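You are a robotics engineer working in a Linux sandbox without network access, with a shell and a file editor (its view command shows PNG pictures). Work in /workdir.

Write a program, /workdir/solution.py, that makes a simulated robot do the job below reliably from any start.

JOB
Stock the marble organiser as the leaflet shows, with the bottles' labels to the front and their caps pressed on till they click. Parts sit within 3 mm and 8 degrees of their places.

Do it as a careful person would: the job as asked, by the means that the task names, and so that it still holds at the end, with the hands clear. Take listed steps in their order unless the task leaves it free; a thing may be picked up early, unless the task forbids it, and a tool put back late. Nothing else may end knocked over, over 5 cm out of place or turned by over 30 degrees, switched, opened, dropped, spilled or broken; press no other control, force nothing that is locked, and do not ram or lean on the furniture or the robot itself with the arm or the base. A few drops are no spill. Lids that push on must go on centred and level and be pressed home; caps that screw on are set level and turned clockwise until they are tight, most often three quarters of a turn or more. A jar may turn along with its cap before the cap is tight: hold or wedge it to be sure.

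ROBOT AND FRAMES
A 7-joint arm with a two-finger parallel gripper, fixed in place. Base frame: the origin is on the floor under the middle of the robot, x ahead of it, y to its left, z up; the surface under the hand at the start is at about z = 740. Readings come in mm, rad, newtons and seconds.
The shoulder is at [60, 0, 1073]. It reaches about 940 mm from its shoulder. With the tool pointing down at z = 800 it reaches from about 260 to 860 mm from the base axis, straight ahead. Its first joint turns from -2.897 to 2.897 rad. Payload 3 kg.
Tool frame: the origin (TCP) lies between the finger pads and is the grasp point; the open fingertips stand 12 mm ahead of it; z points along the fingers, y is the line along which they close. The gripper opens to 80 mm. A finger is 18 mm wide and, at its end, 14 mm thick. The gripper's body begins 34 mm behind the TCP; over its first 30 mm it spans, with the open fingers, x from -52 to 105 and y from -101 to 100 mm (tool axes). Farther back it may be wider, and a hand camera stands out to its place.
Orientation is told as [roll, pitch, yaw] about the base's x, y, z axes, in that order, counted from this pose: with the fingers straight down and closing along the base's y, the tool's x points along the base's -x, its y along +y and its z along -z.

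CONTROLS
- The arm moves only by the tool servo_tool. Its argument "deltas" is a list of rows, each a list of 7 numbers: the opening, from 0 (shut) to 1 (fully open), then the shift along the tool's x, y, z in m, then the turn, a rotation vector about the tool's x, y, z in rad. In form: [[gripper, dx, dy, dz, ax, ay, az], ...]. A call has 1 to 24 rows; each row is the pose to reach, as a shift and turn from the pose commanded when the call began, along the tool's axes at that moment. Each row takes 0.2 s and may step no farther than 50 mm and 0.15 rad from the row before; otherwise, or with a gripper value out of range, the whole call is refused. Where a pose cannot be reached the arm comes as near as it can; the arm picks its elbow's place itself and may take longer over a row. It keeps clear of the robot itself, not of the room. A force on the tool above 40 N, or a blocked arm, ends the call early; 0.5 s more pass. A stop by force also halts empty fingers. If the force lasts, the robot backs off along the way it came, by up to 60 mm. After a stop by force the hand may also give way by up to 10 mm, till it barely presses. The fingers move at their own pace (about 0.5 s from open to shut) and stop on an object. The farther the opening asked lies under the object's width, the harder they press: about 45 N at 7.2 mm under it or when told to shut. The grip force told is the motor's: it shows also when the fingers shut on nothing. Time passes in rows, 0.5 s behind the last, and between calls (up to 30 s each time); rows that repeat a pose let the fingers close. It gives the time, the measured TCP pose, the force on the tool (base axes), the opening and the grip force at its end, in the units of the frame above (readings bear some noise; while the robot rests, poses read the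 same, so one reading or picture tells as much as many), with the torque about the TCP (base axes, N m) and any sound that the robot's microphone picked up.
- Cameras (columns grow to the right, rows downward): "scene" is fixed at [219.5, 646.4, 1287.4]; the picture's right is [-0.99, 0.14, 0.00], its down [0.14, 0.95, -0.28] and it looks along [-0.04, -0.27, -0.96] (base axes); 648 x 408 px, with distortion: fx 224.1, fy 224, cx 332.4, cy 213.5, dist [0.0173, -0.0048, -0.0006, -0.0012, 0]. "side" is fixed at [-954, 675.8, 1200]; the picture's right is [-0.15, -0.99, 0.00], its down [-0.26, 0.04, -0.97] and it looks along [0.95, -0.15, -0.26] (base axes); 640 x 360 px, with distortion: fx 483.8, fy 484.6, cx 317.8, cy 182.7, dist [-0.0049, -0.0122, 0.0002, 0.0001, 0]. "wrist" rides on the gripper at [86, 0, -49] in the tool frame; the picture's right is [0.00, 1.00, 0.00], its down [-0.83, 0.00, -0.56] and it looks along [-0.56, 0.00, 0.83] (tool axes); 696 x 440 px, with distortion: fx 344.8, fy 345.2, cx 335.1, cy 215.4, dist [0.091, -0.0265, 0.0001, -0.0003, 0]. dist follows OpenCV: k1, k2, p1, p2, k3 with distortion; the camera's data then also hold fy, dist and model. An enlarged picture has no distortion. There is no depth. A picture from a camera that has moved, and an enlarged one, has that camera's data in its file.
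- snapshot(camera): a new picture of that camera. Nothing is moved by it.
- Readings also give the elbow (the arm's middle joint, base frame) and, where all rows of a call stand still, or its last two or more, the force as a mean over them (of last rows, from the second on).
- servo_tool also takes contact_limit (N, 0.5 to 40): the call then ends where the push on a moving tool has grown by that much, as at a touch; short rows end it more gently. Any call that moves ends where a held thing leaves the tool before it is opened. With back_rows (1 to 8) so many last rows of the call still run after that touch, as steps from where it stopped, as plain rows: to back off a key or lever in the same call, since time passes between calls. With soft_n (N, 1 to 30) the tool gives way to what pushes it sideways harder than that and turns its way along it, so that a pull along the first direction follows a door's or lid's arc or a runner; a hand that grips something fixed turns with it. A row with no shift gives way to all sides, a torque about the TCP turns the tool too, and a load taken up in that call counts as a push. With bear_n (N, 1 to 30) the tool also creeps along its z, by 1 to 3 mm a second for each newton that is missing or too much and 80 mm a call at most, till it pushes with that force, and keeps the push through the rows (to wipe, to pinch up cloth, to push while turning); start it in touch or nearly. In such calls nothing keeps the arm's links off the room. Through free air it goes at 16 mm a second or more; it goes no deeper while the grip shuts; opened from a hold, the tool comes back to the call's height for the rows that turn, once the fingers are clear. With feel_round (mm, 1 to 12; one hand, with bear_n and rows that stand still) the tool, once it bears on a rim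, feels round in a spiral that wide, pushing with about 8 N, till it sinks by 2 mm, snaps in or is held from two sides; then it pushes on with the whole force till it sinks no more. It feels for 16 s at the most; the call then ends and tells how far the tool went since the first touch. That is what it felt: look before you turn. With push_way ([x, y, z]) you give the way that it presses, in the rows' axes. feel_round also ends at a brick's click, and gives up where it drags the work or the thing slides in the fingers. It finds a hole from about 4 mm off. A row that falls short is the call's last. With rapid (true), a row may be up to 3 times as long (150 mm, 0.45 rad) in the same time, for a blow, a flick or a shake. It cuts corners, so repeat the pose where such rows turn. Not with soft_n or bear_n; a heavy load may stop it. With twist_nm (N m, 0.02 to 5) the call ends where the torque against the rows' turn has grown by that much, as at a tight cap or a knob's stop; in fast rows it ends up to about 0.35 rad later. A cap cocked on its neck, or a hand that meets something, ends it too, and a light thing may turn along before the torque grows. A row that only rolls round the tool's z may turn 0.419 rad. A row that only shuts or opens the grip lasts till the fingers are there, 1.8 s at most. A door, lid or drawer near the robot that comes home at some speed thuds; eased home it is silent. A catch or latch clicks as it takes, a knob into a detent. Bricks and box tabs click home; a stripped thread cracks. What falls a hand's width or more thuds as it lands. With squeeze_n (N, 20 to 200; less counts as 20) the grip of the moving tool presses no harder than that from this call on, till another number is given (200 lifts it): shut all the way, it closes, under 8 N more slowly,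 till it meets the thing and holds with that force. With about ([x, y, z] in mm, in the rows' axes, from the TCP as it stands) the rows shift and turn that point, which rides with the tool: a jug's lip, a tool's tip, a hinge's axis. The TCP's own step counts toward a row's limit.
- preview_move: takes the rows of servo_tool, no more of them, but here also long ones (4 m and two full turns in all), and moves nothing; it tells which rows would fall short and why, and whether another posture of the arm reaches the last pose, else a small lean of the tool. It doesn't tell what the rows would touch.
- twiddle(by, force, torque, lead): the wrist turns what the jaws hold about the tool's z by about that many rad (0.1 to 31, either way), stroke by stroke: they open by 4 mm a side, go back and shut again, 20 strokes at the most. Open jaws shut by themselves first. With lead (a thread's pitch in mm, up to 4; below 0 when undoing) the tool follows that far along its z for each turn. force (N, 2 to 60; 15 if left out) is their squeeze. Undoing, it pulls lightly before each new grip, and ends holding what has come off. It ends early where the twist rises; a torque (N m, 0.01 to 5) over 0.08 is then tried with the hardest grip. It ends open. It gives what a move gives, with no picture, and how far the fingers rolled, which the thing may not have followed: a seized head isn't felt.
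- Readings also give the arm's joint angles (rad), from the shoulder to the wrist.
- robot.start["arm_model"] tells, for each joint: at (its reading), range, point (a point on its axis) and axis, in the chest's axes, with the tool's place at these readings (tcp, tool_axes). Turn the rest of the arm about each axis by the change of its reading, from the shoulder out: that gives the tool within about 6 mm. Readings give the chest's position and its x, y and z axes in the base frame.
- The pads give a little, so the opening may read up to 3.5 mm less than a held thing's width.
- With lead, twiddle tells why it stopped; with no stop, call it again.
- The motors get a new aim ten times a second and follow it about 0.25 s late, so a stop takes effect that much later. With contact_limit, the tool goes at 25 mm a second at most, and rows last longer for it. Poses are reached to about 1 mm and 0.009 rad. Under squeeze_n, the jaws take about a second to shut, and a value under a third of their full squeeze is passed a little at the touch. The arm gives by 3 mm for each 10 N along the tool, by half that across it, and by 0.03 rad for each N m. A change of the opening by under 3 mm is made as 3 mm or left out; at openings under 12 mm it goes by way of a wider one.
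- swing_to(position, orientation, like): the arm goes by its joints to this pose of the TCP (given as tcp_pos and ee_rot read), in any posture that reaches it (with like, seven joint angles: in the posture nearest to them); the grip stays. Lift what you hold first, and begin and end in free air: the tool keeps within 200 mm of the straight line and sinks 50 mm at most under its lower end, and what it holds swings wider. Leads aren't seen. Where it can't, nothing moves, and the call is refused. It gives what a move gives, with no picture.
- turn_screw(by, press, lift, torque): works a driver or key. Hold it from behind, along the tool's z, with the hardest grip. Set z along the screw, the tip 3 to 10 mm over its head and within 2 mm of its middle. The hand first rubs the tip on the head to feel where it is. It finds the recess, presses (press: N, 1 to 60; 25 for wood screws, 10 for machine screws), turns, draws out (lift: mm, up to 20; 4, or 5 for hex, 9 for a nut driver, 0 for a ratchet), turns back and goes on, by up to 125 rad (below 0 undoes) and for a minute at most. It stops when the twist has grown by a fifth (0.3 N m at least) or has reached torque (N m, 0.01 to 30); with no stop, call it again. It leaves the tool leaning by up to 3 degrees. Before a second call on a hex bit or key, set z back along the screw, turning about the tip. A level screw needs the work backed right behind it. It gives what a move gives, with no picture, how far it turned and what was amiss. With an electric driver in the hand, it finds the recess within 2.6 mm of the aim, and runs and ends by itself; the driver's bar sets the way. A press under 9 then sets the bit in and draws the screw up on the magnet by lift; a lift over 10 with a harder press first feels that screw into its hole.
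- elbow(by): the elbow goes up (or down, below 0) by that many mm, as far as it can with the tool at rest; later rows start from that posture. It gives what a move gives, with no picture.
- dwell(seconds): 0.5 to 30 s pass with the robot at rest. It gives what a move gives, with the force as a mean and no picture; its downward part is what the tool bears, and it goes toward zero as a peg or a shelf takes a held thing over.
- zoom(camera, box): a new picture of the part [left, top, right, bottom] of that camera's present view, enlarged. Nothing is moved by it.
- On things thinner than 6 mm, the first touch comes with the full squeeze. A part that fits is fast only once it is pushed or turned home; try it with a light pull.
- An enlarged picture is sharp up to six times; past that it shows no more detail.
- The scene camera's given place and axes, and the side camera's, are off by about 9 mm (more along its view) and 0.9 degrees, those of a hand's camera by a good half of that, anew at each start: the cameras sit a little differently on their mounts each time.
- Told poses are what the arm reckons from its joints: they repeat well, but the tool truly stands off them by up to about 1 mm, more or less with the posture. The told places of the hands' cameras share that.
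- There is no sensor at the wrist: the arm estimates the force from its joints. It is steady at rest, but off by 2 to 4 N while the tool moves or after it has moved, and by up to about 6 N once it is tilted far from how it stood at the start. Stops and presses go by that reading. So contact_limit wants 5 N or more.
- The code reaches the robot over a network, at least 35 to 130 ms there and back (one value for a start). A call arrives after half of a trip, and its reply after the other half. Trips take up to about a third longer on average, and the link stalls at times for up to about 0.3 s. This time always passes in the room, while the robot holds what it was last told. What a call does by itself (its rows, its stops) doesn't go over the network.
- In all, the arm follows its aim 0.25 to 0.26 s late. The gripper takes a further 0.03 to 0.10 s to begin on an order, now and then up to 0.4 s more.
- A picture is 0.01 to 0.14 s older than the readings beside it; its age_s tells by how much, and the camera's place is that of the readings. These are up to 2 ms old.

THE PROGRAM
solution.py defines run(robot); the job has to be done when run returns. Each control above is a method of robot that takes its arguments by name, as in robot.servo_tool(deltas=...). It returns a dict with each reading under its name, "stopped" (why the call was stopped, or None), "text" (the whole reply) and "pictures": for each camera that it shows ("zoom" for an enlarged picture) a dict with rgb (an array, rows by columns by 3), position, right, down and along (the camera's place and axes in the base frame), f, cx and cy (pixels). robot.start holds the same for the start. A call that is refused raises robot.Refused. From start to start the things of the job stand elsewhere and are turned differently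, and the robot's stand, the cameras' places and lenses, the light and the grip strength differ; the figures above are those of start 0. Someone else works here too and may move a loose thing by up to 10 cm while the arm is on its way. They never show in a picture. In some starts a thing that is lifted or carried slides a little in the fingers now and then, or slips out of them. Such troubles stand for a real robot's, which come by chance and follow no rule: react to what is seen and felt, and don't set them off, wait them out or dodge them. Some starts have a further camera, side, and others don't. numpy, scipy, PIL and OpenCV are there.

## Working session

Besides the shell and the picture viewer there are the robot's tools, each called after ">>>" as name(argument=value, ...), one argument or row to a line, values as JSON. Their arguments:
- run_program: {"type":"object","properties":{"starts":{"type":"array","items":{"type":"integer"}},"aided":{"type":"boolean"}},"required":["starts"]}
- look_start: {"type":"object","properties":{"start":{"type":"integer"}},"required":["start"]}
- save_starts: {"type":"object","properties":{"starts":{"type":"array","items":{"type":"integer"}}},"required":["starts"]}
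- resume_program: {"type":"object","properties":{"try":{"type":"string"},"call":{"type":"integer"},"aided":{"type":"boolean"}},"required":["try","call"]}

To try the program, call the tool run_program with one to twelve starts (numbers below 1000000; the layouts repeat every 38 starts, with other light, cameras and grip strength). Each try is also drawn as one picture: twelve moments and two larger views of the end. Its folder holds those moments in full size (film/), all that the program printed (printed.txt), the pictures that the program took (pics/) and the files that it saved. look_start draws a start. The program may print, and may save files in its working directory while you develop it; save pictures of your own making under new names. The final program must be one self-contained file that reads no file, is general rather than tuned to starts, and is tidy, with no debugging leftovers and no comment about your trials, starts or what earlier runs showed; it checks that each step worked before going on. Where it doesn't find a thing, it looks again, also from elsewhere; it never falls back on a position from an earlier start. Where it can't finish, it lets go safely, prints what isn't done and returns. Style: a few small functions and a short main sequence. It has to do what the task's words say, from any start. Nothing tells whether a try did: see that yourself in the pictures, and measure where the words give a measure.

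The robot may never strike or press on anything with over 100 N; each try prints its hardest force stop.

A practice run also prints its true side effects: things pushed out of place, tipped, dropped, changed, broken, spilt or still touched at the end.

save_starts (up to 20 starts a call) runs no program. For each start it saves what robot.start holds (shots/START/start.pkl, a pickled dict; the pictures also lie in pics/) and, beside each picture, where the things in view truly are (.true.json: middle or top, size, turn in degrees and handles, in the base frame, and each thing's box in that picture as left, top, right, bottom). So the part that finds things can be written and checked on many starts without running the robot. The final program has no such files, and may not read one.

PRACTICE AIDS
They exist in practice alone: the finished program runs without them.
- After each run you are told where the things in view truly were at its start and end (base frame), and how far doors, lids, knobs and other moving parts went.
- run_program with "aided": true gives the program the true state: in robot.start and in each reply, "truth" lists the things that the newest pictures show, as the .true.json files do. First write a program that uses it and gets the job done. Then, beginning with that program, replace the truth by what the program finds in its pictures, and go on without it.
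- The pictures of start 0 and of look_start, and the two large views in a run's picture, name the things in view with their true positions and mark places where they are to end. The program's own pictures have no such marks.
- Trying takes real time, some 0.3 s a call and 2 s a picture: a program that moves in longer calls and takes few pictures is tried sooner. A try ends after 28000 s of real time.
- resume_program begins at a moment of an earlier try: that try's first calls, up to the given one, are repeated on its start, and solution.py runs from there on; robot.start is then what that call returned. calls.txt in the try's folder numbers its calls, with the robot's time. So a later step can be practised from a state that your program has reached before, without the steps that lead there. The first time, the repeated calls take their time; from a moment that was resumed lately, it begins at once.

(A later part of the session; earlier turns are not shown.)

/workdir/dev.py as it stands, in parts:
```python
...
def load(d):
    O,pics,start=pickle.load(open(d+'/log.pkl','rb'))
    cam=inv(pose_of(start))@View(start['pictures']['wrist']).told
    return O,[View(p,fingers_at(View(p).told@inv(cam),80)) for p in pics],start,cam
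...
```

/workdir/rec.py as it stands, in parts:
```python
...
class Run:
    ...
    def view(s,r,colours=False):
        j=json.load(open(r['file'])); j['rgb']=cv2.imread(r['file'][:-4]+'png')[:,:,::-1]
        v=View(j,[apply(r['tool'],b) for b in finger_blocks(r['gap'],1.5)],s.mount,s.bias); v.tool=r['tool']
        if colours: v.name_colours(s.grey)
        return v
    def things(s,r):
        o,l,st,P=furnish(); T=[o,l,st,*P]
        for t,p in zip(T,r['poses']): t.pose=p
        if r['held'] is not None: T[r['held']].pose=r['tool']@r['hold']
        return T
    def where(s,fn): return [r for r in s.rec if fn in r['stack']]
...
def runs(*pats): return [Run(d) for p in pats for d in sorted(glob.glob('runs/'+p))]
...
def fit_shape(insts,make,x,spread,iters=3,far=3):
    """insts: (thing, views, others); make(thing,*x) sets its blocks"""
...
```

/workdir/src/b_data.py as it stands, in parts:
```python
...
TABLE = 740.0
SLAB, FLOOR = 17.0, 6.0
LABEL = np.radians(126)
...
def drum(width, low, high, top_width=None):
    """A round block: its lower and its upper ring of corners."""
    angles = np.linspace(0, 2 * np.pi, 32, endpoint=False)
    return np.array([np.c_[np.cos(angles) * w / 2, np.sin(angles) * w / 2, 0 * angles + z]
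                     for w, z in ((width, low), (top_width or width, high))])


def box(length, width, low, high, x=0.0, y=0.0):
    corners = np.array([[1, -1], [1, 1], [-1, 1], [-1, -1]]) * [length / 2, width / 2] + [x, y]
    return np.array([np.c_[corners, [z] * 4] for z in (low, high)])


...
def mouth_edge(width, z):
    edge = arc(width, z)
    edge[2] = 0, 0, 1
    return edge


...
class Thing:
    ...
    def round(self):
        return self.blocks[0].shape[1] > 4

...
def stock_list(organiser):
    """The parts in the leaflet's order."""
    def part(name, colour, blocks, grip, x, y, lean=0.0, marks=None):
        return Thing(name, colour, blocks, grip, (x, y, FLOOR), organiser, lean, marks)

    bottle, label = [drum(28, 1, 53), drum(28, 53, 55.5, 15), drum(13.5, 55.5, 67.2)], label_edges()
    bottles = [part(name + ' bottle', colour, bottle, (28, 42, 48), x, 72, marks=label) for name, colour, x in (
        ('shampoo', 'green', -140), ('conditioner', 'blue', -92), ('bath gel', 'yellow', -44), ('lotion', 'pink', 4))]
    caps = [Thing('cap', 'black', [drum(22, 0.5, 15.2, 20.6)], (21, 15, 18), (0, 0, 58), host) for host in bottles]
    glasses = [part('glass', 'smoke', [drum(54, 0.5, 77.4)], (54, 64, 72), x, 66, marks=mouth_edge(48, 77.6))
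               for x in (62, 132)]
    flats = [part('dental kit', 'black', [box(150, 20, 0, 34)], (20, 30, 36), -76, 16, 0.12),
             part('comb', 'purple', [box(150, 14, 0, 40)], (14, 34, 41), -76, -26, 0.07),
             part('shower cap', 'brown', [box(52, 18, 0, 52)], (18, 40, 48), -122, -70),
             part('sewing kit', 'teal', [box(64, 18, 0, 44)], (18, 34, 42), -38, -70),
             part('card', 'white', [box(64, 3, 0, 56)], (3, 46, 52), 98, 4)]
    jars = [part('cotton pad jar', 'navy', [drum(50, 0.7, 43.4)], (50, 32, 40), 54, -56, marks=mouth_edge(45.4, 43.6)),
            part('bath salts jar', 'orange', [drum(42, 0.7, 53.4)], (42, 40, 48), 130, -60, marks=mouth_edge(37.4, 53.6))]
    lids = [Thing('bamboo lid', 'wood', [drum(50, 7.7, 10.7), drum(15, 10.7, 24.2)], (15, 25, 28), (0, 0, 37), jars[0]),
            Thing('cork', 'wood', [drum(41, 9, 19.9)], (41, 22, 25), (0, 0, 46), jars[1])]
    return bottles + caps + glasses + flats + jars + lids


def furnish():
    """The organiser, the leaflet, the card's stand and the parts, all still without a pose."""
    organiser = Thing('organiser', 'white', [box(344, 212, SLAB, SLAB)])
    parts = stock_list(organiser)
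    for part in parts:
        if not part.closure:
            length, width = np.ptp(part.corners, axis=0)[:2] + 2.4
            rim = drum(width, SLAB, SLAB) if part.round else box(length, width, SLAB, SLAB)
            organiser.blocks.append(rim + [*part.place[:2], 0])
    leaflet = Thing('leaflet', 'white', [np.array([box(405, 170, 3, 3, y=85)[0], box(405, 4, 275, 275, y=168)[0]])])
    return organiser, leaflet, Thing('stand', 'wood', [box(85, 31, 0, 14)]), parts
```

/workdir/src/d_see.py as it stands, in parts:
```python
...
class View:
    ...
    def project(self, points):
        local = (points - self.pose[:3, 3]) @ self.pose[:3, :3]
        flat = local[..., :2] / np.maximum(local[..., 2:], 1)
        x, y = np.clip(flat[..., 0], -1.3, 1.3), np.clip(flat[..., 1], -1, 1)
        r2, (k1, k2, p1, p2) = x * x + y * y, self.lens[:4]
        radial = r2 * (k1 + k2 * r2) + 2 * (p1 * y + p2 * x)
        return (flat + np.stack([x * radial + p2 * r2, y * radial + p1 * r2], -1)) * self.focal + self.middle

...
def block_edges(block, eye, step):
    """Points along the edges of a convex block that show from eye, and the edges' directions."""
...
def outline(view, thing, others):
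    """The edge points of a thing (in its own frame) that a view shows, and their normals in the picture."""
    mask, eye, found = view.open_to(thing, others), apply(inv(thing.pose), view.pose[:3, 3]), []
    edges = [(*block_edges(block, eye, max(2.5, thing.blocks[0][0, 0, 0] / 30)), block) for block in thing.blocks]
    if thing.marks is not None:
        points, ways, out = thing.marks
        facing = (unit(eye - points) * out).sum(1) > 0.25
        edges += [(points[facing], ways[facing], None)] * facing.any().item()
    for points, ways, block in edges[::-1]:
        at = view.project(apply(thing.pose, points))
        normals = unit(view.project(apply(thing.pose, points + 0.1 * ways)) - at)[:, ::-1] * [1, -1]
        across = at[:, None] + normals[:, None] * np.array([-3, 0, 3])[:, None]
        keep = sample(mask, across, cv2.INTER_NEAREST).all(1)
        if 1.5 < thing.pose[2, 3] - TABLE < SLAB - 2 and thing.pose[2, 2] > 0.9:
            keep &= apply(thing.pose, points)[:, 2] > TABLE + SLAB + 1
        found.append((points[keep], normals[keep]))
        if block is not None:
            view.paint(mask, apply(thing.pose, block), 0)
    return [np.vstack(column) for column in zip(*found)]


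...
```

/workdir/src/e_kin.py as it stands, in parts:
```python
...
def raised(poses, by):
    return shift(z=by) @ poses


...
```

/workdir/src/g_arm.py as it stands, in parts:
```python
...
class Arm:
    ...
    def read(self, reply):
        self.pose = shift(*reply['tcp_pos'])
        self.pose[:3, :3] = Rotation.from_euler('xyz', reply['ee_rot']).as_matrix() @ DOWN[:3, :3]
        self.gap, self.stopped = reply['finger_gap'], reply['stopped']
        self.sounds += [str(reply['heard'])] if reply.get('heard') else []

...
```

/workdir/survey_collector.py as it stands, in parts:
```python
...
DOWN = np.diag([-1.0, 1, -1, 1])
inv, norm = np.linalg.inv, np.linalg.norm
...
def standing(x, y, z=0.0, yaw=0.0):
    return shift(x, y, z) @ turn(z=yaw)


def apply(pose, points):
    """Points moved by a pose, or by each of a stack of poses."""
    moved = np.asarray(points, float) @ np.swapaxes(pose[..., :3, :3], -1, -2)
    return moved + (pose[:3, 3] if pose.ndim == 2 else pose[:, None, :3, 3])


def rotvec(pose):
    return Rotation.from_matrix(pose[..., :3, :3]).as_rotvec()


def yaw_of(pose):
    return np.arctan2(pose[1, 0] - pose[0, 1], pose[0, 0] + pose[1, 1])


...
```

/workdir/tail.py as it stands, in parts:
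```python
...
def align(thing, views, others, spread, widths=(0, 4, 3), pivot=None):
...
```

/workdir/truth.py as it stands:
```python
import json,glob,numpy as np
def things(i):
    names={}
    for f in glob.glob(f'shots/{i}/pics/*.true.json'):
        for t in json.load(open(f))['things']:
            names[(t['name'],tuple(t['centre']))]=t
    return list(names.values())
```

```bash
cd /workdir; cat tail.py; cat rec.py; cat ev.py; cat lg.sh; cat t13.py; ls runs | tail -30; df -h . | tail -1
```

```text
# ---- development aids
import pickle as _pk, time as _tm, traceback as _tb, os as _os
_log = open('log.txt', 'w', buffering=1)
_rec = []
_n = {'call': 0, 'pic': 0, 't': 0.0, 'bench': None}
np.set_printoptions(precision=1, suppress=True, linewidth=200)
def L(*a): print(f"[{_n['call']} t={_n['t']:.0f} cpu={_tm.process_time():.0f}]", *a, file=_log)
def P(p):
    return 'None' if p is None else f"{p[:3,3]} rv{np.degrees(rotvec(p))}"
def PT(p): return f"{p[:3,3]} rpy{np.degrees(Rotation.from_matrix((p@DOWN)[:3,:3]).as_euler('xyz'))}"
class _Robot:
    def __init__(s, r): s.r, s.start, s.Refused = r, r.start, r.Refused
    def __getattr__(s, name):
        def call(**k):
            _n['call'] += 1
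            try: rep = getattr(s.r, name)(**k)
            except s.r.Refused as e:
                L('   REFUSED', name, e); raise
            _n['t'] = rep.get('time_s', _n['t'])
            if name in ('snapshot', 'zoom'):
                b = _n['bench']; L('   ', name, k.get('camera'))
                _rec.append(dict(call=_n['call'], camera=k.get('camera'), truth=rep.get('truth'), tool=b.arm.pose, gap=b.arm.gap, poses=[t.pose for t in b.things], stack=[f.name for f in _tb.extract_stack()],
                                 held=b.things.index(b.held) if b.held else None, hold=b.hold, part=_n.get('part')))
                tr = rep.get('truth') or ()
                for t in (tr['things'] if isinstance(tr, dict) else tr):
                    if b.held and abs(t['size'][0] - np.ptp(b.held.corners[:, 0])) < 1.5 and norm(np.array(t['centre']) - b.arm.pose[:3, 3]) < 90:
                        mid = apply(b.arm.pose @ b.hold, [0, 0, b.held.corners[:, 2].max() / 2 + .3])
                        if norm(mid - t['centre']) < 40: L('  TRUE in hand', t['name'], 'off', (np.array(t['centre']) - mid) @ b.arm.pose[:3, :3], 'tilt', t.get('tilt'), 'yaw', t['yaw'], 'exp', P(b.arm.pose @ b.hold))
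            else:
                extra = {a: b for a, b in k.items() if a not in ('deltas', 'position', 'orientation', 'like')}
                L('   ', name[:5], len(k.get('deltas', ())), extra or '', np.array(rep['tcp_pos']), np.degrees(rep['ee_rot']), 'F', np.array(rep['ft_force']), 'gap', rep['finger_gap'], rep['finger_force'],
                  'STOP ' + str(rep['stopped']) if rep['stopped'] else '', 'HEARD ' + str(rep['heard']) if rep.get('heard') else '')
            return rep
        return call
def _draw(view, things):
    im = cv2.resize(np.uint8(view.image[:, :, ::-1] ** (1 / 2.2) * 255), None, fx=2, fy=2, interpolation=cv2.INTER_CUBIC)
    for t, col in things:
        if t.pose is None: continue
        p, n = outline(view, t, [])
        for q in view.project(apply(t.pose, p)): cv2.circle(im, tuple(np.int32(((q + .5) * 2 - .5).round())), 1, col, -1)
    return im
_align, _depth = align, [0]
def align(thing, views, others, spread, widths=(0, 4, 3), pivot=None):
    before = replace(thing)
    s = _align(thing, views, others, spread, widths, pivot)
    if not _depth[0]:
        _n['pic'] += 1
        d = inv(before.pose if pivot is None else pivot) @ thing.pose @ inv(before.pose) @ (before.pose if pivot is None else pivot)
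        L(f" align#{_n['pic']} {thing.name} n={len(views)} s={s:.2f} d={P(d)} -> {P(thing.pose)}")
        if len(views) <= 2:
            cv2.imwrite(f"a{_n['pic']:03d}.jpg", np.hstack([_draw(v, [(before, (255, 128, 0)), (thing, (0, 0, 255))]) for v in views]), [cv2.IMWRITE_JPEG_QUALITY, 88])
    return s
def _wrap(name, quiet=False, show=lambda r, *a, **k: r):
    f = globals()[name]
    def g(*a, **k):
        if not quiet: L(name.upper(), *[x.name for x in a if isinstance(x, Thing)])
        _depth[0] += quiet
        if name == 'stock': _n['part'] = a[0].things.index(a[1])
        try: r = f(*a, **k)
        finally: _depth[0] -= quiet
        out = show(r, *a, **k)
        if out is not None: L(' ', name, '->', out)
        return r
    globals()[name] = g
_wrap('spot', True, lambda r, t, *a: f"{t.name} {r:.2f} {P(t.pose)}")
_wrap('strays', True, lambda r, *a: [p.name for p in r] or None)
_wrap('choose', True, lambda r, *a, **k: r and f"staged={r.staged} grasp {PT(r.grasp)} open {r.opening:.0f} target {P(r.target)}")
_wrap('label_turn', True, lambda r, *a: f"{np.degrees(r):.1f}")
for _f in ('take', 'set_down', 'press', 'in_place', 'search', 'recover', 'sink', 'stock'):
    if _f in globals(): _wrap(_f)
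_run = run
_Bench = Bench.__init__
def _init(self, robot): _Bench(self, robot); _n['bench'] = self
Bench.__init__ = _init
def run(robot):
    try: _run(_Robot(robot))
    except Exception:
        print(_tb.format_exc()[-1500:]); L(_tb.format_exc())
    b = _n['bench']
    _pk.dump([(t.name, t.pose) for t in b.things] + [('mount', b.arm.mount)], open('end.pkl', 'wb'))
    _pk.dump(dict(rec=_rec, mount=b.arm.mount, bias=b.arm.bias, grey=b.grey), open('rec.pkl', 'wb'))
    print('calls', _n['call'], 'sim', _n['t'], 'cpu', round(_tm.process_time()))
from dev import *
import json
class Run:
    def __init__(s,d):
        s.d=d; s.__dict__.update(pickle.load(open(d+'/rec.pkl','rb'))); s.start=int(d.split('start')[1])
        s.rec=[r for r in s.rec if r['camera']=='wrist']
        files=sorted(glob.glob(d+'/pics/*_wrist.json'),key=lambda f:int(f.split('/')[-1].split('_')[0]))[1:]
        for r,f in zip(s.rec,files): r['file']=f
        s.org=pickle.load(open(d+'/end.pkl','rb'))[0][1]
    def view(s,r,colours=False):
        j=json.load(open(r['file'])); j['rgb']=cv2.imread(r['file'][:-4]+'png')[:,:,::-1]
        v=View(j,[apply(r['tool'],b) for b in finger_blocks(r['gap'],1.5)],s.mount,s.bias); v.tool=r['tool']
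        if colours: v.name_colours(s.grey)
        return v
    def things(s,r):
        o,l,st,P=furnish(); T=[o,l,st,*P]
        for t,p in zip(T,r['poses']): t.pose=p
        if r['held'] is not None: T[r['held']].pose=r['tool']@r['hold']
        return T
    def where(s,fn): return [r for r in s.rec if fn in r['stack']]
def truth_of(r,t,within=12):
    tr=r['truth'] or (); tr=tr['things'] if isinstance(tr,dict) else tr
    mid=apply(t.pose,[0,0,t.corners[:,2].max()/2])
    c=[x for x in tr if abs(x['size'][0]-np.ptp(t.corners[:,0]))<2 and norm(x['centre']-mid)<within]
    return c[0] if c else None
def runs(*pats): return [Run(d) for p in pats for d in sorted(glob.glob('runs/'+p))]
def edge_offsets(v,t,others,far=3):
    """model points, and the offset (mm, outward in the picture plane) of the nearest strong edge"""
    p,n=outline(v,t,others); offs=np.arange(-far,far+.1,.5)
    if len(p)<5: return None
    at=v.project(apply(t.pose,p)); s=contrast(v,at,n,offs); k=s.argmax(1).clip(1,len(offs)-2); i=np.arange(len(p))
    a,b,c=s[i,k-1],s[i,k],s[i,k+1]
    return p,n,offs[k]+.25*(c-a)/np.maximum(2*b-a-c,1e-3),(b>8)&(b>=a)&(b>=c)
def fit_shape(insts,make,x,spread,iters=3,far=3):
    """insts: (thing, views, others); make(thing,*x) sets its blocks"""
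    x=np.array(x,float)
    for it in range(iters):
        H=np.eye(len(x))*.5; g=np.zeros(len(x)); cnt=0; ss=[]
        for t,V,O in insts:
            make(t,*x)
            if any(spread): align(t,V,O,spread,(3,3))
            J=[];R=[]
            for v in V:
                make(t,*x); e=edge_offsets(v,t,O,far)
                if e is None: continue
                p,n,o,ok=e; at=v.project(apply(t.pose,p)); cols=[]
                c0=t.corners.copy(); tree=np.vstack([c0]+([t.marks[0]] if t.marks is not None else []))
                for j in range(len(x)):
                    make(t,*(x+np.eye(len(x))[j]*.01)); c1=np.vstack([t.corners]+([t.marks[0]] if t.marks is not None else []))
                    dp=move_of(p,t,tree,c1-tree); cols.append(((v.project(apply(t.pose,p+dp))-at)*n).sum(1)*100)
                for j in np.flatnonzero(spread):
                    cols.append(((v.project(apply(t.pose@nudge(np.eye(6)[j]*1e-3),p))-at)*n).sum(1)*1e3)
                J.append(np.array(cols).T[ok]); R.append(o[ok])
            if not J: continue
            J=np.vstack(J);R=np.hstack(R); w=1/(1+(R/.8)**2); A=J.T*w@J; b=J.T*w@R; m=len(x); ss.append(R)
            if len(b)>m:
                K=A[:m,m:]@inv(A[m:,m:]+np.eye(len(b)-m)*1e-3); H+=A[:m,:m]-K@A[m:,:m]; g+=b[:m]-K@b[m:]
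            else: H+=A; g+=b
        x+=np.linalg.solve(H,g)
    for t,V,O in insts: make(t,*x)
    return x,np.median(abs(np.hstack(ss)))
def move_of(p,t,tree,dc):
    # displacement of edge points: that of the straight edge they lie on (nearest pair of corners)
    segs=[];k=0
    for b in t.blocks:
        n=b.shape[1]; i=np.arange(n)
        segs+=[np.c_[k+i,k+(i+1)%n],np.c_[k+n+i,k+n+(i+1)%n],np.c_[k+i,k+n+i]]; k+=2*n
    if len(tree)>k: segs.append(np.c_[np.arange(k,len(tree)),np.arange(k,len(tree))])
    S=np.vstack(segs); a,b=tree[S[:,0]],tree[S[:,1]]; d=b-a
    u=(((p[:,None]-a)*d).sum(2)/((d*d).sum(1)+1e-9)).clip(0,1); j=norm(p[:,None]-a-u[...,None]*d,axis=2).argmin(1); u=u[np.arange(len(p)),j][:,None]
    return dc[S[j,0]]*(1-u)+dc[S[j,1]]*u
import sys,re,numpy as np
# prints the notable events of runs
for d in sys.argv[1:]:
    print('==',d)
    part=''; inhand=False
    for l in open(d+'/log.txt'):
        l=re.sub(r' cpu=\d+','',l.rstrip())
        m=re.search(r'STOCK (.*)',l)
        if m: part=m[1]
        show=False
        m=re.search(r'TRUE in hand.*off \[(.*?)\] tilt (\S+)',l)
        if m and (np.abs(np.array(m[1].split(),float)).max()>2.2): show=True; l=l[:l.index('exp')]
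        if re.search(r'-> False|RECOVER|strays|REFUSED|left the tool|staged=True|None$|Traceback',l) or ('HEARD' in l and 'snap' not in l): show=True
        if "TRUE in" in l: inhand=True
        m=re.search(r'align#.* s=([\d.]+) d=\[(.*?)\] rv\[(.*?)\]',l)
        if m and 'organiser n=1 s=0.9' not in l and ' n=12' not in l and not re.search(r'align#1 ',l):
            dd,rv=np.array(m[2].split(),float),np.array(m[3].split(),float)
            if not inhand and (float(m[1])<.5 or abs(dd).max()>2.5 or abs(rv[:2]).max()>2.5): show=True; l=l[:l.index('->')]
        if 'align#' in l or 'servo' in l: inhand=False
        if show: print(part[:7].ljust(7),re.sub(r' +',' ',l)[:170])
lg () 
{ 
    grep -v 'label_turn' runs/$1/log.txt | awk -F'[][ ]' -v a=$2 -v b=$3 '$2>=a && $2<=b' | sed 's/ cpu=[0-9]*//; s/  */ /g; s/stopped in row/row/; s/the force on the tool changed.*/TOUCH/' | cut -c1-${4:-190}
}
from rec import *
RS=runs('016_*','017_*')
def take_insts(ks,maxn=14):
    out=[]
    for R in RS:
        L=[r for r in R.where('take') if r['held'] is None]
        for a,b in zip(L,L[1:]):
            if a['part'] in ks and b['part']==a['part'] and b['call']-a['call']==2:
                T=R.things(b); t=T[a['part']]
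                if t.pose[2,3]>743+4*(t.name=='card'): continue
                t.pose=standing(*t.pose[:2,3],740+4*(t.name=='card'),yaw_of(t.pose)); out.append((R,a,b,t,T))
    out=out[::max(1,len(out)//maxn)][:maxn]
    return [(t,[R.view(a),R.view(b)],T) for R,a,b,t,T in out],[(a,b) for R,a,b,t,T in out]
def report(I,Rs):
    E=[]
    for (t,V,O),(a,b) in zip(I,Rs):
        x=truth_of(b,t) or truth_of(a,t)
        if x: E.append(((np.array(x['centre'])-t.pose[:3,3])@b['tool'][:3,:3])[:2])
    return f'n={len(E)} err mean {np.mean(E,0)} sd {np.std(E,0)}'
def B(t,*b): t.blocks=list(b)
if __name__=='__main__':
  for ks,x in (([13],[150,20,.5,34]),([14],[150,14,.5,40]),([15],[52,18,.5,52]),([16],[64,18,.5,44]),([17],[64,3,10,56])):
    I,Rs=take_insts(ks); print(I[0][0].name,*fit_shape(I,lambda t,*x:B(t,box(*x)),x,[2,2,0,0,0,.03]),report(I,Rs),flush=True)
  def hollow(t,d,lo,hi,m,z): t.blocks=[drum(d,lo,hi)]; t.marks=arc(50,0); t.marks[0]*=m/50; t.marks[0]+=[0,0,z]; t.marks[2]=0,0,1
  for ks,x in (([11,12],[54,.5,77.4,48,77.6]),([18],[50,.7,43.4,45.4,43.6]),([19],[42,.7,53.4,37.4,53.6])):
    I,Rs=take_insts(ks); print(I[0][0].name,*fit_shape(I,hollow,x,[2,2,0,0,0,0]),report(I,Rs),flush=True)
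  for ks,mk,x in (([7,8,9,10],lambda t,*x:B(t,drum(*x)),[22,.5,15.2,20.6]),([20],lambda t,d,a,b,k,h:B(t,drum(d,a,b),drum(k,b,h)),[50,7.7,10.7,15,24.2]),([21],lambda t,*x:B(t,drum(*x)),[41,9,19.9,41]),
     ([3,4,5,6],lambda t,d,a,b,c,k,h:B(t,drum(d,a,b),drum(d,b,c,k+1.5),drum(k,c,h)),[28,1,53,55.5,13.5,67.2])):
    I,Rs=take_insts(ks); print(I[0][0].name,*fit_shape(I,mk,x,[2,2,0,0,0,.05*I[0][0].labelled]),report(I,Rs),flush=True)
005_start5
006_start5
007_start5
008_start5
009_start5
010_start5
011_start11
011_start30
012_start1
013_start0
013_start11
013_start15
013_start17
013_start22
013_start26
013_start35
013_start4
015_start0
016_start1
016_start2
016_start3
016_start6
017_start0
017_start10
017_start13
017_start14
017_start15
017_start7
017_start8
017_start9
/dev/vda        252G  3.0G   79G   4% /
```

```bash
cd /workdir; ls runs/017_start14 | head -20; ls runs/017_start14/film; python3 ev.py runs/017_start14 runs/017_start13 runs/017_start15| cut -c1-200 | head -90
```

```text
a001.jpg
a008.jpg
a009.jpg
a010.jpg
a011.jpg
a012.jpg
a013.jpg
a014.jpg
a015.jpg
a016.jpg
a017.jpg
a018.jpg
a019.jpg
a020.jpg
a021.jpg
a022.jpg
a023.jpg
a024.jpg
a025.jpg
a026.jpg
00_0s.png
01_34s.png
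02_66s.png
03_102s.png
04_129s.png
05_185s.png
06_231s.png
07_326s.png
08_406s.png
09_562s.png
10_658s.png
11_752s.png
== runs/017_start14
cap     [134 t=226] sink -> False
cap     [164 t=283] align#41 cap n=1 s=0.60 d=[ 2.5 0.2 -1.6] rv[0. 2.6 0. ] 
cap     [189 t=320] align#46 cap n=1 s=0.58 d=[ 1.5 0.1 -1.5] rv[ 0. 2.9 -0. ] 
cap     [215 t=360] align#51 cap n=1 s=0.51 d=[ 1.6 0.3 -0.8] rv[-0. 2.6 0. ] 
== runs/017_start13
bath ge [94 t=162] sink -> False
cap     [139 t=221] align#36 cap n=1 s=0.58 d=[ 0.6 0.5 -0.1] rv[-0. -3.8 -0. ] 
cap     [165 t=260] align#41 cap n=1 s=0.46 d=[ 0.9 0.5 -0.2] rv[-0. -3.6 -0. ] 
cap     [168 t=264] sink -> False
cap     [171 t=266] align#43 cap n=1 s=0.49 d=[ 1.9 0.1 -1. ] rv[0. 2.4 0. ] 
cap     [223 t=345] align#53 cap n=1 s=0.57 d=[ 1.9 0.4 -0.7] rv[ 0. -3.9 0. ] 
glass   [260 t=396] choose -> staged=True grasp [ 0. 0. 64.] rpy[ -0. 45. -135.] open 70 target [675.7 10.6 740. ] rv[ 0. 0. 135.]
glass   [270 t=409] REFUSED swing_to it found no way there; nothing moved
glass   [270 t=409] RECOVER glass
glass   [275 t=417] sink -> False
glass   [280 t=421] sink -> False
glass   [284 t=424] sink -> False
glass   [288 t=427] sink -> False
glass   [290 t=429] Traceback (most recent call last):
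glass   Traceback (most recent call last):
== runs/017_start15
cap     [133 t=227] align#34 cap n=1 s=0.65 d=[ 1.3 -0.1 -1.5] rv[0. 2.7 0. ] 
cap     [185 t=307] align#44 cap n=1 s=0.61 d=[ 0.7 -0.3 0.1] rv[ 0. -4.3 0. ] 
cap     [211 t=347] align#49 cap n=1 s=0.66 d=[-0. 0.1 0.3] rv[-0. -3.8 0. ] 
dental  [273 t=442] align#62 dental kit n=1 s=0.47 d=[ 1. -1.3 0. ] rv[0. 0. 0.] 
dental  [277 t=448] TRUE in hand dental kit carton off [-2.1 3.8 1.7] tilt 11 yaw 94.0 
dental  [282 t=458] TRUE in hand dental kit carton off [-0.8 2.5 1.9] tilt 20 yaw -89.0 
dental  [285 t=462] sink -> False
dental  [288 t=465] TRUE in hand dental kit carton off [-1.6 2.5 2. ] tilt 18 yaw -89.0 
comb    [316 t=511] sink -> False
comb    [329 t=530] align#75 comb n=2 s=0.26 d=[-1. -0.1 0.5] rv[ 0.8 1.9 -1.5] 
comb    [329 t=530] align#76 comb n=2 s=0.59 d=[-3.7 -0.5 0.1] rv[ 3.3 4.6 -0.1] 
comb    [329 t=530] in_place -> False
```

```bash
cd /workdir; cat dev.py; python3 - <<'E'
import json,glob
f=sorted(glob.glob('shots/0/pics/*.true.json'))
j=json.load(open(f[0]))
for t in (j['things'] if isinstance(j,dict) else j): print({k:v for k,v in t.items() if k!='box'})
E
```

```text
import glob,pickle,time,sys
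exec(''.join(open(f).read() for f in sorted(glob.glob('src/*.py')) if f[4] in PARTS_) if (PARTS_:='abcde') else '')
from truth import things
np.set_printoptions(precision=2,suppress=True,linewidth=170)
def pose_of(r):
    p=shift(*r['tcp_pos']); p[:3,:3]=Rotation.from_euler('xyz',r['ee_rot']).as_matrix(); return p@DOWN
def fingers_at(tool,gap):
    out=[]
    for s in (-1,1):
        out+=[apply(tool,box(21,17,-10,13.5)+[0,s*(gap/2+7),0]),apply(tool,box(24,30,-36,-6)+[0,s*(gap/2+13.5),0])]
    return out
def load(d):
    O,pics,start=pickle.load(open(d+'/log.pkl','rb'))
    cam=inv(pose_of(start))@View(start['pictures']['wrist']).told
    return O,[View(p,fingers_at(View(p).told@inv(cam),80)) for p in pics],start,cam
def draw(view,things,scale=1):
    im=cv2.resize(np.uint8(view.image[:,:,::-1]**(1/2.2)*255),None,fx=scale,fy=scale,interpolation=cv2.INTER_CUBIC); im[cv2.resize(view.free,None,fx=scale,fy=scale,interpolation=0)==0]//=2
    for t in things:
        if t.pose is None: continue
        p,n=outline(view,t,things)
        for q in view.project(apply(t.pose,p)): cv2.circle(im,tuple(np.int32(((q+.5)*scale-.5).round())),0 if scale<2 else 1,(0,0,255),-1)
    return im
def sheet(ims,cols,scale=1,out='v/a.png'):
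    ims=list(ims)+[ims[0]*0]*(-len(ims)%cols)
    cv2.imwrite(out,cv2.resize(np.vstack([np.hstack(ims[k:k+cols]) for k in range(0,len(ims),cols)]),None,fx=scale,fy=scale,interpolation=cv2.INTER_AREA))

KEY={'shampoo':0,'conditioner':1,'gel':2,'lotion':3,'cap':4,'glass':8,'dental':10,'comb':11,'shower':12,'sewing':13,'card':14,'cotton':15,'salts':16,'bamboo':17,'cork':18}
def true_things(i):
    out={}
    for t in things(i%38):
        w=t['name'].split(); k=[KEY[x] for x in w if x in KEY][0]
        if k in out: k+=1
        out[k]=furnish()[3][k]; out[k].pose=standing(*t['centre'][:2],TABLE+4*(k==14),np.radians(t['yaw']))
    return out
def calibrated(d):
    O,V,start,cam=load(d); pose,m=pickle.load(open(d+'/cal.pkl','rb'))
    for v in V: v.pose=v.told@m
    grey=table_grey(V[:12],pose)
    for v in V: v.name_colours(grey)
    org=furnish()[0]; org.pose=pose
    return org,V,int(d.split('start')[1])
{'name': 'small shampoo bottle', 'centre': [126.0, 600.0, 774.0], 'size': [28.0, 28.0, 68.0], 'yaw': 4.0, 'tilt': 0, 'foot_top_z': [740.0, 808.0]}
{'name': 'small conditioner bottle', 'centre': [279.0, 635.0, 774.0], 'size': [28.0, 28.0, 68.0], 'yaw': 46.0, 'tilt': 0, 'foot_top_z': [740.0, 808.0]}
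{'name': 'small bath gel bottle', 'centre': [-3.0, 734.0, 774.0], 'size': [28.0, 28.0, 68.0], 'yaw': -69.0, 'tilt': 0, 'foot_top_z': [740.0, 808.0]}
{'name': 'small lotion bottle', 'centre': [188.0, 574.0, 774.0], 'size': [28.0, 28.0, 68.0], 'yaw': 47.0, 'tilt': 0, 'foot_top_z': [740.0, 808.0]}
{'name': 'dental kit carton', 'centre': [322.0, 770.0, 757.0], 'size': [150.0, 20.0, 34.0], 'yaw': 124.0, 'tilt': 0, 'foot_top_z': [740.0, 774.0]}
{'name': 'comb carton', 'centre': [155.0, 757.0, 760.0], 'size': [150.0, 14.0, 40.0], 'yaw': 173.0, 'tilt': 0, 'foot_top_z': [740.0, 780.0]}
{'name': 'shower cap carton', 'centre': [589.0, 159.0, 766.0], 'size': [52.0, 18.0, 52.0], 'yaw': 153.0, 'tilt': 0, 'foot_top_z': [740.0, 792.0]}
{'name': 'sewing kit carton', 'centre': [472.0, 97.0, 762.0], 'size': [64.0, 18.0, 44.0], 'yaw': -146.0, 'tilt': 0, 'foot_top_z': [740.0, 784.0]}
{'name': 'smoked glass', 'centre': [688.0, 339.0, 779.0], 'size': [54.0, 54.0, 78.0], 'yaw': 2.0, 'tilt': 0, 'foot_top_z': [740.0, 818.0]}
{'name': 'smoked glass', 'centre': [468.0, 232.0, 779.0], 'size': [54.0, 54.0, 78.0], 'yaw': 44.0, 'tilt': 0, 'foot_top_z': [740.0, 818.0]}
{'name': 'cotton pad jar', 'centre': [393.0, 120.0, 762.0], 'size': [50.0, 50.0, 44.0], 'yaw': 134.0, 'tilt': 0, 'foot_top_z': [740.0, 784.0]}
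{'name': 'bamboo lid', 'centre': [760.0, 253.0, 752.0], 'size': [50.0, 50.0, 25.0], 'yaw': -92.0, 'tilt': 0, 'foot_top_z': [740.0, 765.0]}
{'name': 'bath salts jar', 'centre': [650.0, 22.0, 767.0], 'size': [42.0, 42.0, 54.0], 'yaw': 122.0, 'tilt': 0, 'foot_top_z': [740.0, 794.0]}
{'name': 'cork stopper', 'centre': [564.0, 447.0, 750.0], 'size': [41.0, 41.0, 21.0], 'yaw': -139.0, 'tilt': 0, 'foot_top_z': [740.0, 761.0]}
{'name': 'welcome card', 'centre': [633.0, 103.0, 772.0], 'size': [64.0, 3.0, 56.0], 'yaw': 45.0, 'tilt': 0, 'foot_top_z': [744.0, 800.0]}
{'name': 'black bottle cap', 'centre': [-8.0, 625.0, 748.0], 'size': [22.0, 22.0, 16.0], 'yaw': -57.0, 'tilt': 0, 'foot_top_z': [740.0, 756.0]}
```

```bash
cd /workdir; cat > t14.py <<'E'
from rec import *
R=Run('runs/017_start14')
L=R.where('sighted_target')
ims=[]
for r in L:
    if r['part'] in (3,13,14,17):
        v=R.view(r); T=R.things(r); o=T[0]
        print(align(o,[v],T,[3,3,0,0,0,.01],(6,4,3)))
        S=2
        im=cv2.resize(np.uint8(v.image[:,:,::-1]**(1/2.2)*255),None,fx=S,fy=S,interpolation=cv2.INTER_CUBIC)
        p,n=outline(v,o,T)
        for q in v.project(apply(o.pose,p))[::3]: cv2.circle(im,tuple(np.int32(((q+.5)*S-.5).round())),1,(0,0,255),-1)
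        ims.append(im)
cv2.imwrite('v/a.png',ims[1]);cv2.imwrite('v/b.png',ims[3])
E
python3 t14.py
```

```text
0.8476190476190476
0.672514619883041
0.6608695652173913
0.6666666666666666
```

View /workdir/v/a.png

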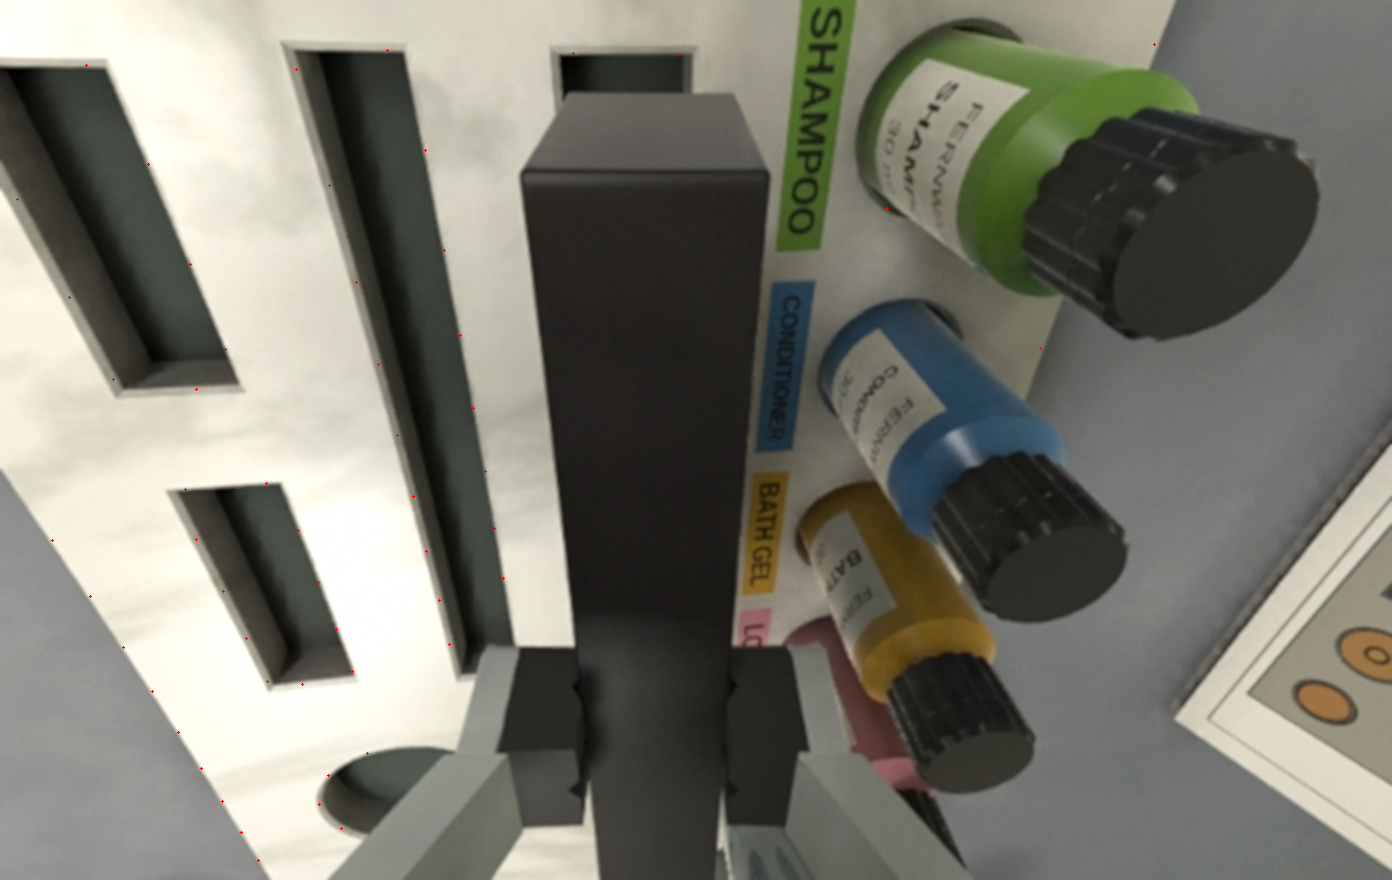

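```bash
cd /workdir; cat > t15.py <<'E'
from rec import *
RS=runs('016_*','017_*')
SIZES={}
def mk(o,L,W,ro,re,rz):
    P=stock_list(o); o.blocks=[box(L,W,18,18)]
    for p in P:
        if not p.closure:
            l,w=np.ptp(p.corners,axis=0)[:2]
            o.blocks.append((drum(w+ro,rz,rz) if p.round else box(l+re,w+re,rz,rz))+[*p.place[:2],0])
for kind in ('close','hover'):
  I=[]
  for R in RS[::2]:
    if kind=='close':
        L=R.rec[12:16]; T=R.things(R.rec[16]); 
        I+=[(replace(T[0],pose=raised(T[0].pose,-1)),[R.view(r)],T[1:]) for r in L]
    else:
      for r in R.where('sighted_target'):
        if r['part'] in (3,5,11,13,15): 
            T=R.things(r); I.append((replace(T[0],pose=raised(T[0].pose,-1)),[R.view(r)],T[1:]))
  print(kind,len(I),*fit_shape(I,mk,[344,212,2.4,2.4,17],[2,2,1,.003,.003,.01],iters=4,far=2),'z',np.mean([t.pose[2,3] for t,_,_ in I]),np.std([t.pose[2,3] for t,_,_ in I]),flush=True)
E
python3 t15.py
```

```text
close 24 [344.88 212.58   2.12   2.15  17.24] 0.14126794785261154 z 739.3278102940282 0.32068244893934944
hover 33 [344.09 212.12   2.08   1.91  16.83] 0.10158312320709229 z 739.5940294226608 0.35880373618266304
```

```bash
cd /workdir; python3 - <<'E'
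import re
s=open('src/b_data.py').read()
s=s.replace("SLAB, FLOOR = 17.0, 6.0","SLAB, RIM, FLOOR = 18.0, 16.8, 6.0")
s=s.replace("[drum(28, 1, 53), drum(28, 53, 55.5, 15), drum(13.5, 55.5, 67.2)]","[drum(28, 1.5, 53), drum(28, 53, 55.5, 15.5), drum(14, 55.5, 67)]")
s=s.replace("drum(22, 0.5, 15.2, 20.6)","drum(21.6, 0.6, 15.4)")
s=s.replace("[drum(54, 0.5, 77.4)], (54, 64, 72), x, 66, marks=mouth_edge(48, 77.6))","[drum(53.9, 0.8, 77)], (54, 64, 72), x, 66, marks=mouth_edge(48, 77.3))")
s=s.replace("box(150, 20, 0, 34)","box(149.6, 19.6, 0.3, 34)").replace("box(150, 14, 0, 40)","box(149.6, 13.6, 0.3, 40)")
s=s.replace("box(52, 18, 0, 52)","box(51.6, 17.6, 0.3, 51.8)").replace("box(64, 18, 0, 44)","box(63.6, 17.6, 0.3, 43.8)")
s=s.replace("box(64, 3, 0, 56)","box(64, 3, 0, 55.7)")
s=s.replace("[drum(50, 0.7, 43.4)], (50, 32, 40), 54, -56, marks=mouth_edge(45.4, 43.6))","[drum(50, 1, 43.2)], (50, 32, 40), 54, -56, marks=mouth_edge(45.2, 43.8))")
s=s.replace("[drum(42, 0.7, 53.4)], (42, 40, 48), 130, -60, marks=mouth_edge(37.4, 53.6))","[drum(42, 1, 53.2)], (42, 40, 48), 130, -60, marks=mouth_edge(37.3, 53.8))")
s=s.replace("[drum(50, 7.7, 10.7), drum(15, 10.7, 24.2)]","[drum(49.8, 7.5, 10.8), drum(15.8, 10.8, 24)]").replace("drum(41, 9, 19.9)","drum(40.6, 8.4, 19.8)")
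s=s.replace("""np.ptp(part.corners, axis=0)[:2] + 2.4
            rim = drum(width, SLAB, SLAB) if part.round else box(length, width, SLAB, SLAB)""","""np.ptp(part.corners, axis=0)[:2].round() + 2
            rim = drum(width, RIM, RIM) if part.round else box(length, width, RIM, RIM)""")
open('src/b_data.py','w').write(s)
s=open('src/d_see.py').read()
s=s.replace("block_edges(block, eye, max(2.5, thing.blocks[0][0, 0, 0] / 30))","block_edges(block, eye, max(2.5, np.ptp(block[..., 1]) / 40))")
open('src/d_see.py','w').write(s)
E
cat > t16.py <<'E'
from rec import *
RS=runs('016_*','017_*')
out={}
for R in RS:
    T=R.things(R.rec[16]); V=[R.view(r) for r in R.rec[:16]]
    sp=[8, 8, 0, 0, 0, 0.02, 6, 6, 6, 0.015, 0.015, 0.015]
    s=align(T[0],V,T,sp,(4,3,3)); old=R.mount; R.mount=inv(V[0].told)@V[0].pose
    d=inv(old)@R.mount; print(R.start,round(s,2),'dmount',d[:3,3],np.degrees(rotvec(d)),flush=True)
    out[R.d]=(R.mount,T[0].pose)
pickle.dump(out,open('recal.pkl','wb'))
E
python3 t16.py
cat > t17.py <<'E'
from rec import *
RS=runs('016_*','017_*'); C=pickle.load(open('recal.pkl','rb'))
from collections import defaultdict
H=defaultdict(list);K=defaultdict(list)
for R in RS:
    R.mount,org=C[R.d]
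    for r in R.where('sighted_target'):
        T=R.things(r)
        if T[r['part']].closure: continue
        o=T[0]; o.pose=org; v=R.view(r); align(o,[v],T,[3,3,3,0,0,.01],(5,3,3))
        H[r['part']].append(np.r_[(o.pose-org)[:3,3]@(r['tool']@DOWN)[:3,:3],np.degrees(yaw_of(inv(org)@o.pose))])
    L=[r for r in R.where('take') if r['held'] is None]
    for a,b in zip(L,L[1:]):
        if b['part']==a['part'] and b['call']-a['call']==2:
            T=R.things(b); t=T[a['part']]; z0=740+4*(t.name=='card')
            if t.pose[2,3]>z0+3: continue
            t.pose=standing(*t.pose[:2,3],z0,yaw_of(t.pose)); V=[R.view(a),R.view(b)]
            align(t,V,T,[2,2,0,0,0,.03*(not t.round)],(4,3,3)); p=t.pose
            align(t,V,T,[2,2,2,0,0,.03*(not t.round)],(4,3,3))
            K[a['part']].append((t.pose-p)[:3,3]@(b['tool']@DOWN)[:3,:3])
for k in sorted(H): print('hover',T[k].name,len(H[k]),np.mean(H[k],0),np.std(H[k],0))
for k in sorted(K): print('take',T[k].name,len(K[k]),np.mean(K[k],0),np.std(K[k],0))
E
python3 t17.py
```

```text
1 0.96 dmount [-0.01  0.02 -0.53] [ 0.  0. -0.]
2 0.95 dmount [ 0.04  0.1  -0.41] [ 0.01 -0.    0.01]
3 0.96 dmount [ 0.04  0.03 -0.44] [-0.01 -0.01  0.  ]
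6 0.95 dmount [-0.13 -0.09 -0.32] [-0.01  0.02  0.  ]
0 0.96 dmount [ 0.   -0.14  0.14] [-0.03 -0.    0.01]
10 0.94 dmount [ 0.05 -0.05 -0.24] [-0.01 -0.    0.01]
13 0.95 dmount [ 0.04 -0.02 -0.12] [-0.01 -0.01  0.01]
14 0.96 dmount [-0.06 -0.02 -0.13] [-0.02 -0.   -0.01]
15 0.95 dmount [-0.01 -0.07 -0.14] [-0.02 -0.   -0.01]
7 0.93 dmount [-0.3   0.3  -0.21] [0.02 0.04 0.02]
8 0.95 dmount [-0.07 -0.14 -0.3 ] [-0.03  0.01  0.  ]
9 0.94 dmount [ 0.05  0.01 -0.48] [-0.01 -0.01 -0.02]
hover shampoo bottle 16 [ 0.16  0.03 -0.05  0.04] [0.34 0.25 0.3  0.02]
hover conditioner bottle 12 [ 0.01 -0.05 -0.16  0.02] [0.23 0.21 0.19 0.02]
hover bath gel bottle 13 [ 0.09  0.01 -0.09  0.01] [0.3  0.18 0.18 0.03]
hover lotion bottle 12 [ 0.07  0.02 -0.1   0.  ] [0.2  0.18 0.14 0.03]
hover glass 12 [-0.03  0.05 -0.11  0.04] [0.17 0.15 0.15 0.02]
hover glass 15 [-0.02 -0.06 -0.11  0.05] [0.28 0.2  0.18 0.04]
hover dental kit 17 [ 0.06 -0.06  0.   -0.01] [0.29 0.35 0.21 0.06]
hover comb 15 [ 0.22  0.1  -0.06 -0.  ] [0.19 0.23 0.3  0.02]
hover shower cap 12 [ 0.14  0.04 -0.24  0.05] [0.29 0.23 0.16 0.03]
hover sewing kit 13 [ 0.06  0.09 -0.03 -0.  ] [0.25 0.19 0.21 0.05]
hover card 16 [ 0.2   0.06 -0.29 -0.  ] [0.15 0.23 0.19 0.03]
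hover cotton pad jar 12 [ 0.05  0.07 -0.08  0.01] [0.23 0.22 0.14 0.03]
hover bath salts jar 11 [ 0.08  0.11 -0.2  -0.01] [0.24 0.25 0.32 0.04]
take shampoo bottle 12 [-0.16  0.    0.18] [0.16 0.02 0.18]
take conditioner bottle 12 [-0.06  0.    0.05] [0.24 0.01 0.32]
take bath gel bottle 13 [ 0.04  0.   -0.06] [0.22 0.01 0.29]
take lotion bottle 12 [-0.1   0.    0.13] [0.15 0.01 0.2 ]
take cap 12 [-0.26 -0.    0.32] [0.21 0.02 0.26]
take cap 12 [-0.26 -0.    0.33] [0.22 0.01 0.28]
take cap 12 [-0.22  0.01  0.27] [0.4  0.04 0.48]
take cap 12 [-0.29 -0.01  0.37] [0.19 0.02 0.24]
take glass 12 [-0.06  0.    0.15] [0.11 0.01 0.22]
take glass 12 [-0.05 -0.01  0.11] [0.1  0.01 0.15]
take dental kit 11 [-0.1   0.02  0.02] [0.35 0.07 0.39]
take comb 10 [-0.04  0.    0.46] [0.17 0.02 0.47]
take shower cap 11 [-0.17 -0.03  0.23] [0.19 0.06 0.29]
take sewing kit 11 [-0.16  0.01  0.22] [0.11 0.02 0.18]
take card 12 [ 0.45 -0.01 -0.48] [0.21 0.03 0.25]
take cotton pad jar 11 [-0.25  0.01  0.3 ] [0.13 0.02 0.17]
take bath salts jar 11 [-0.14  0.    0.2 ] [0.14 0.01 0.2 ]
take bamboo lid 11 [0.   0.   0.03] [0.23 0.02 0.36]
take cork 11 [-0.26  0.    0.4 ] [0.11 0.02 0.16]
```

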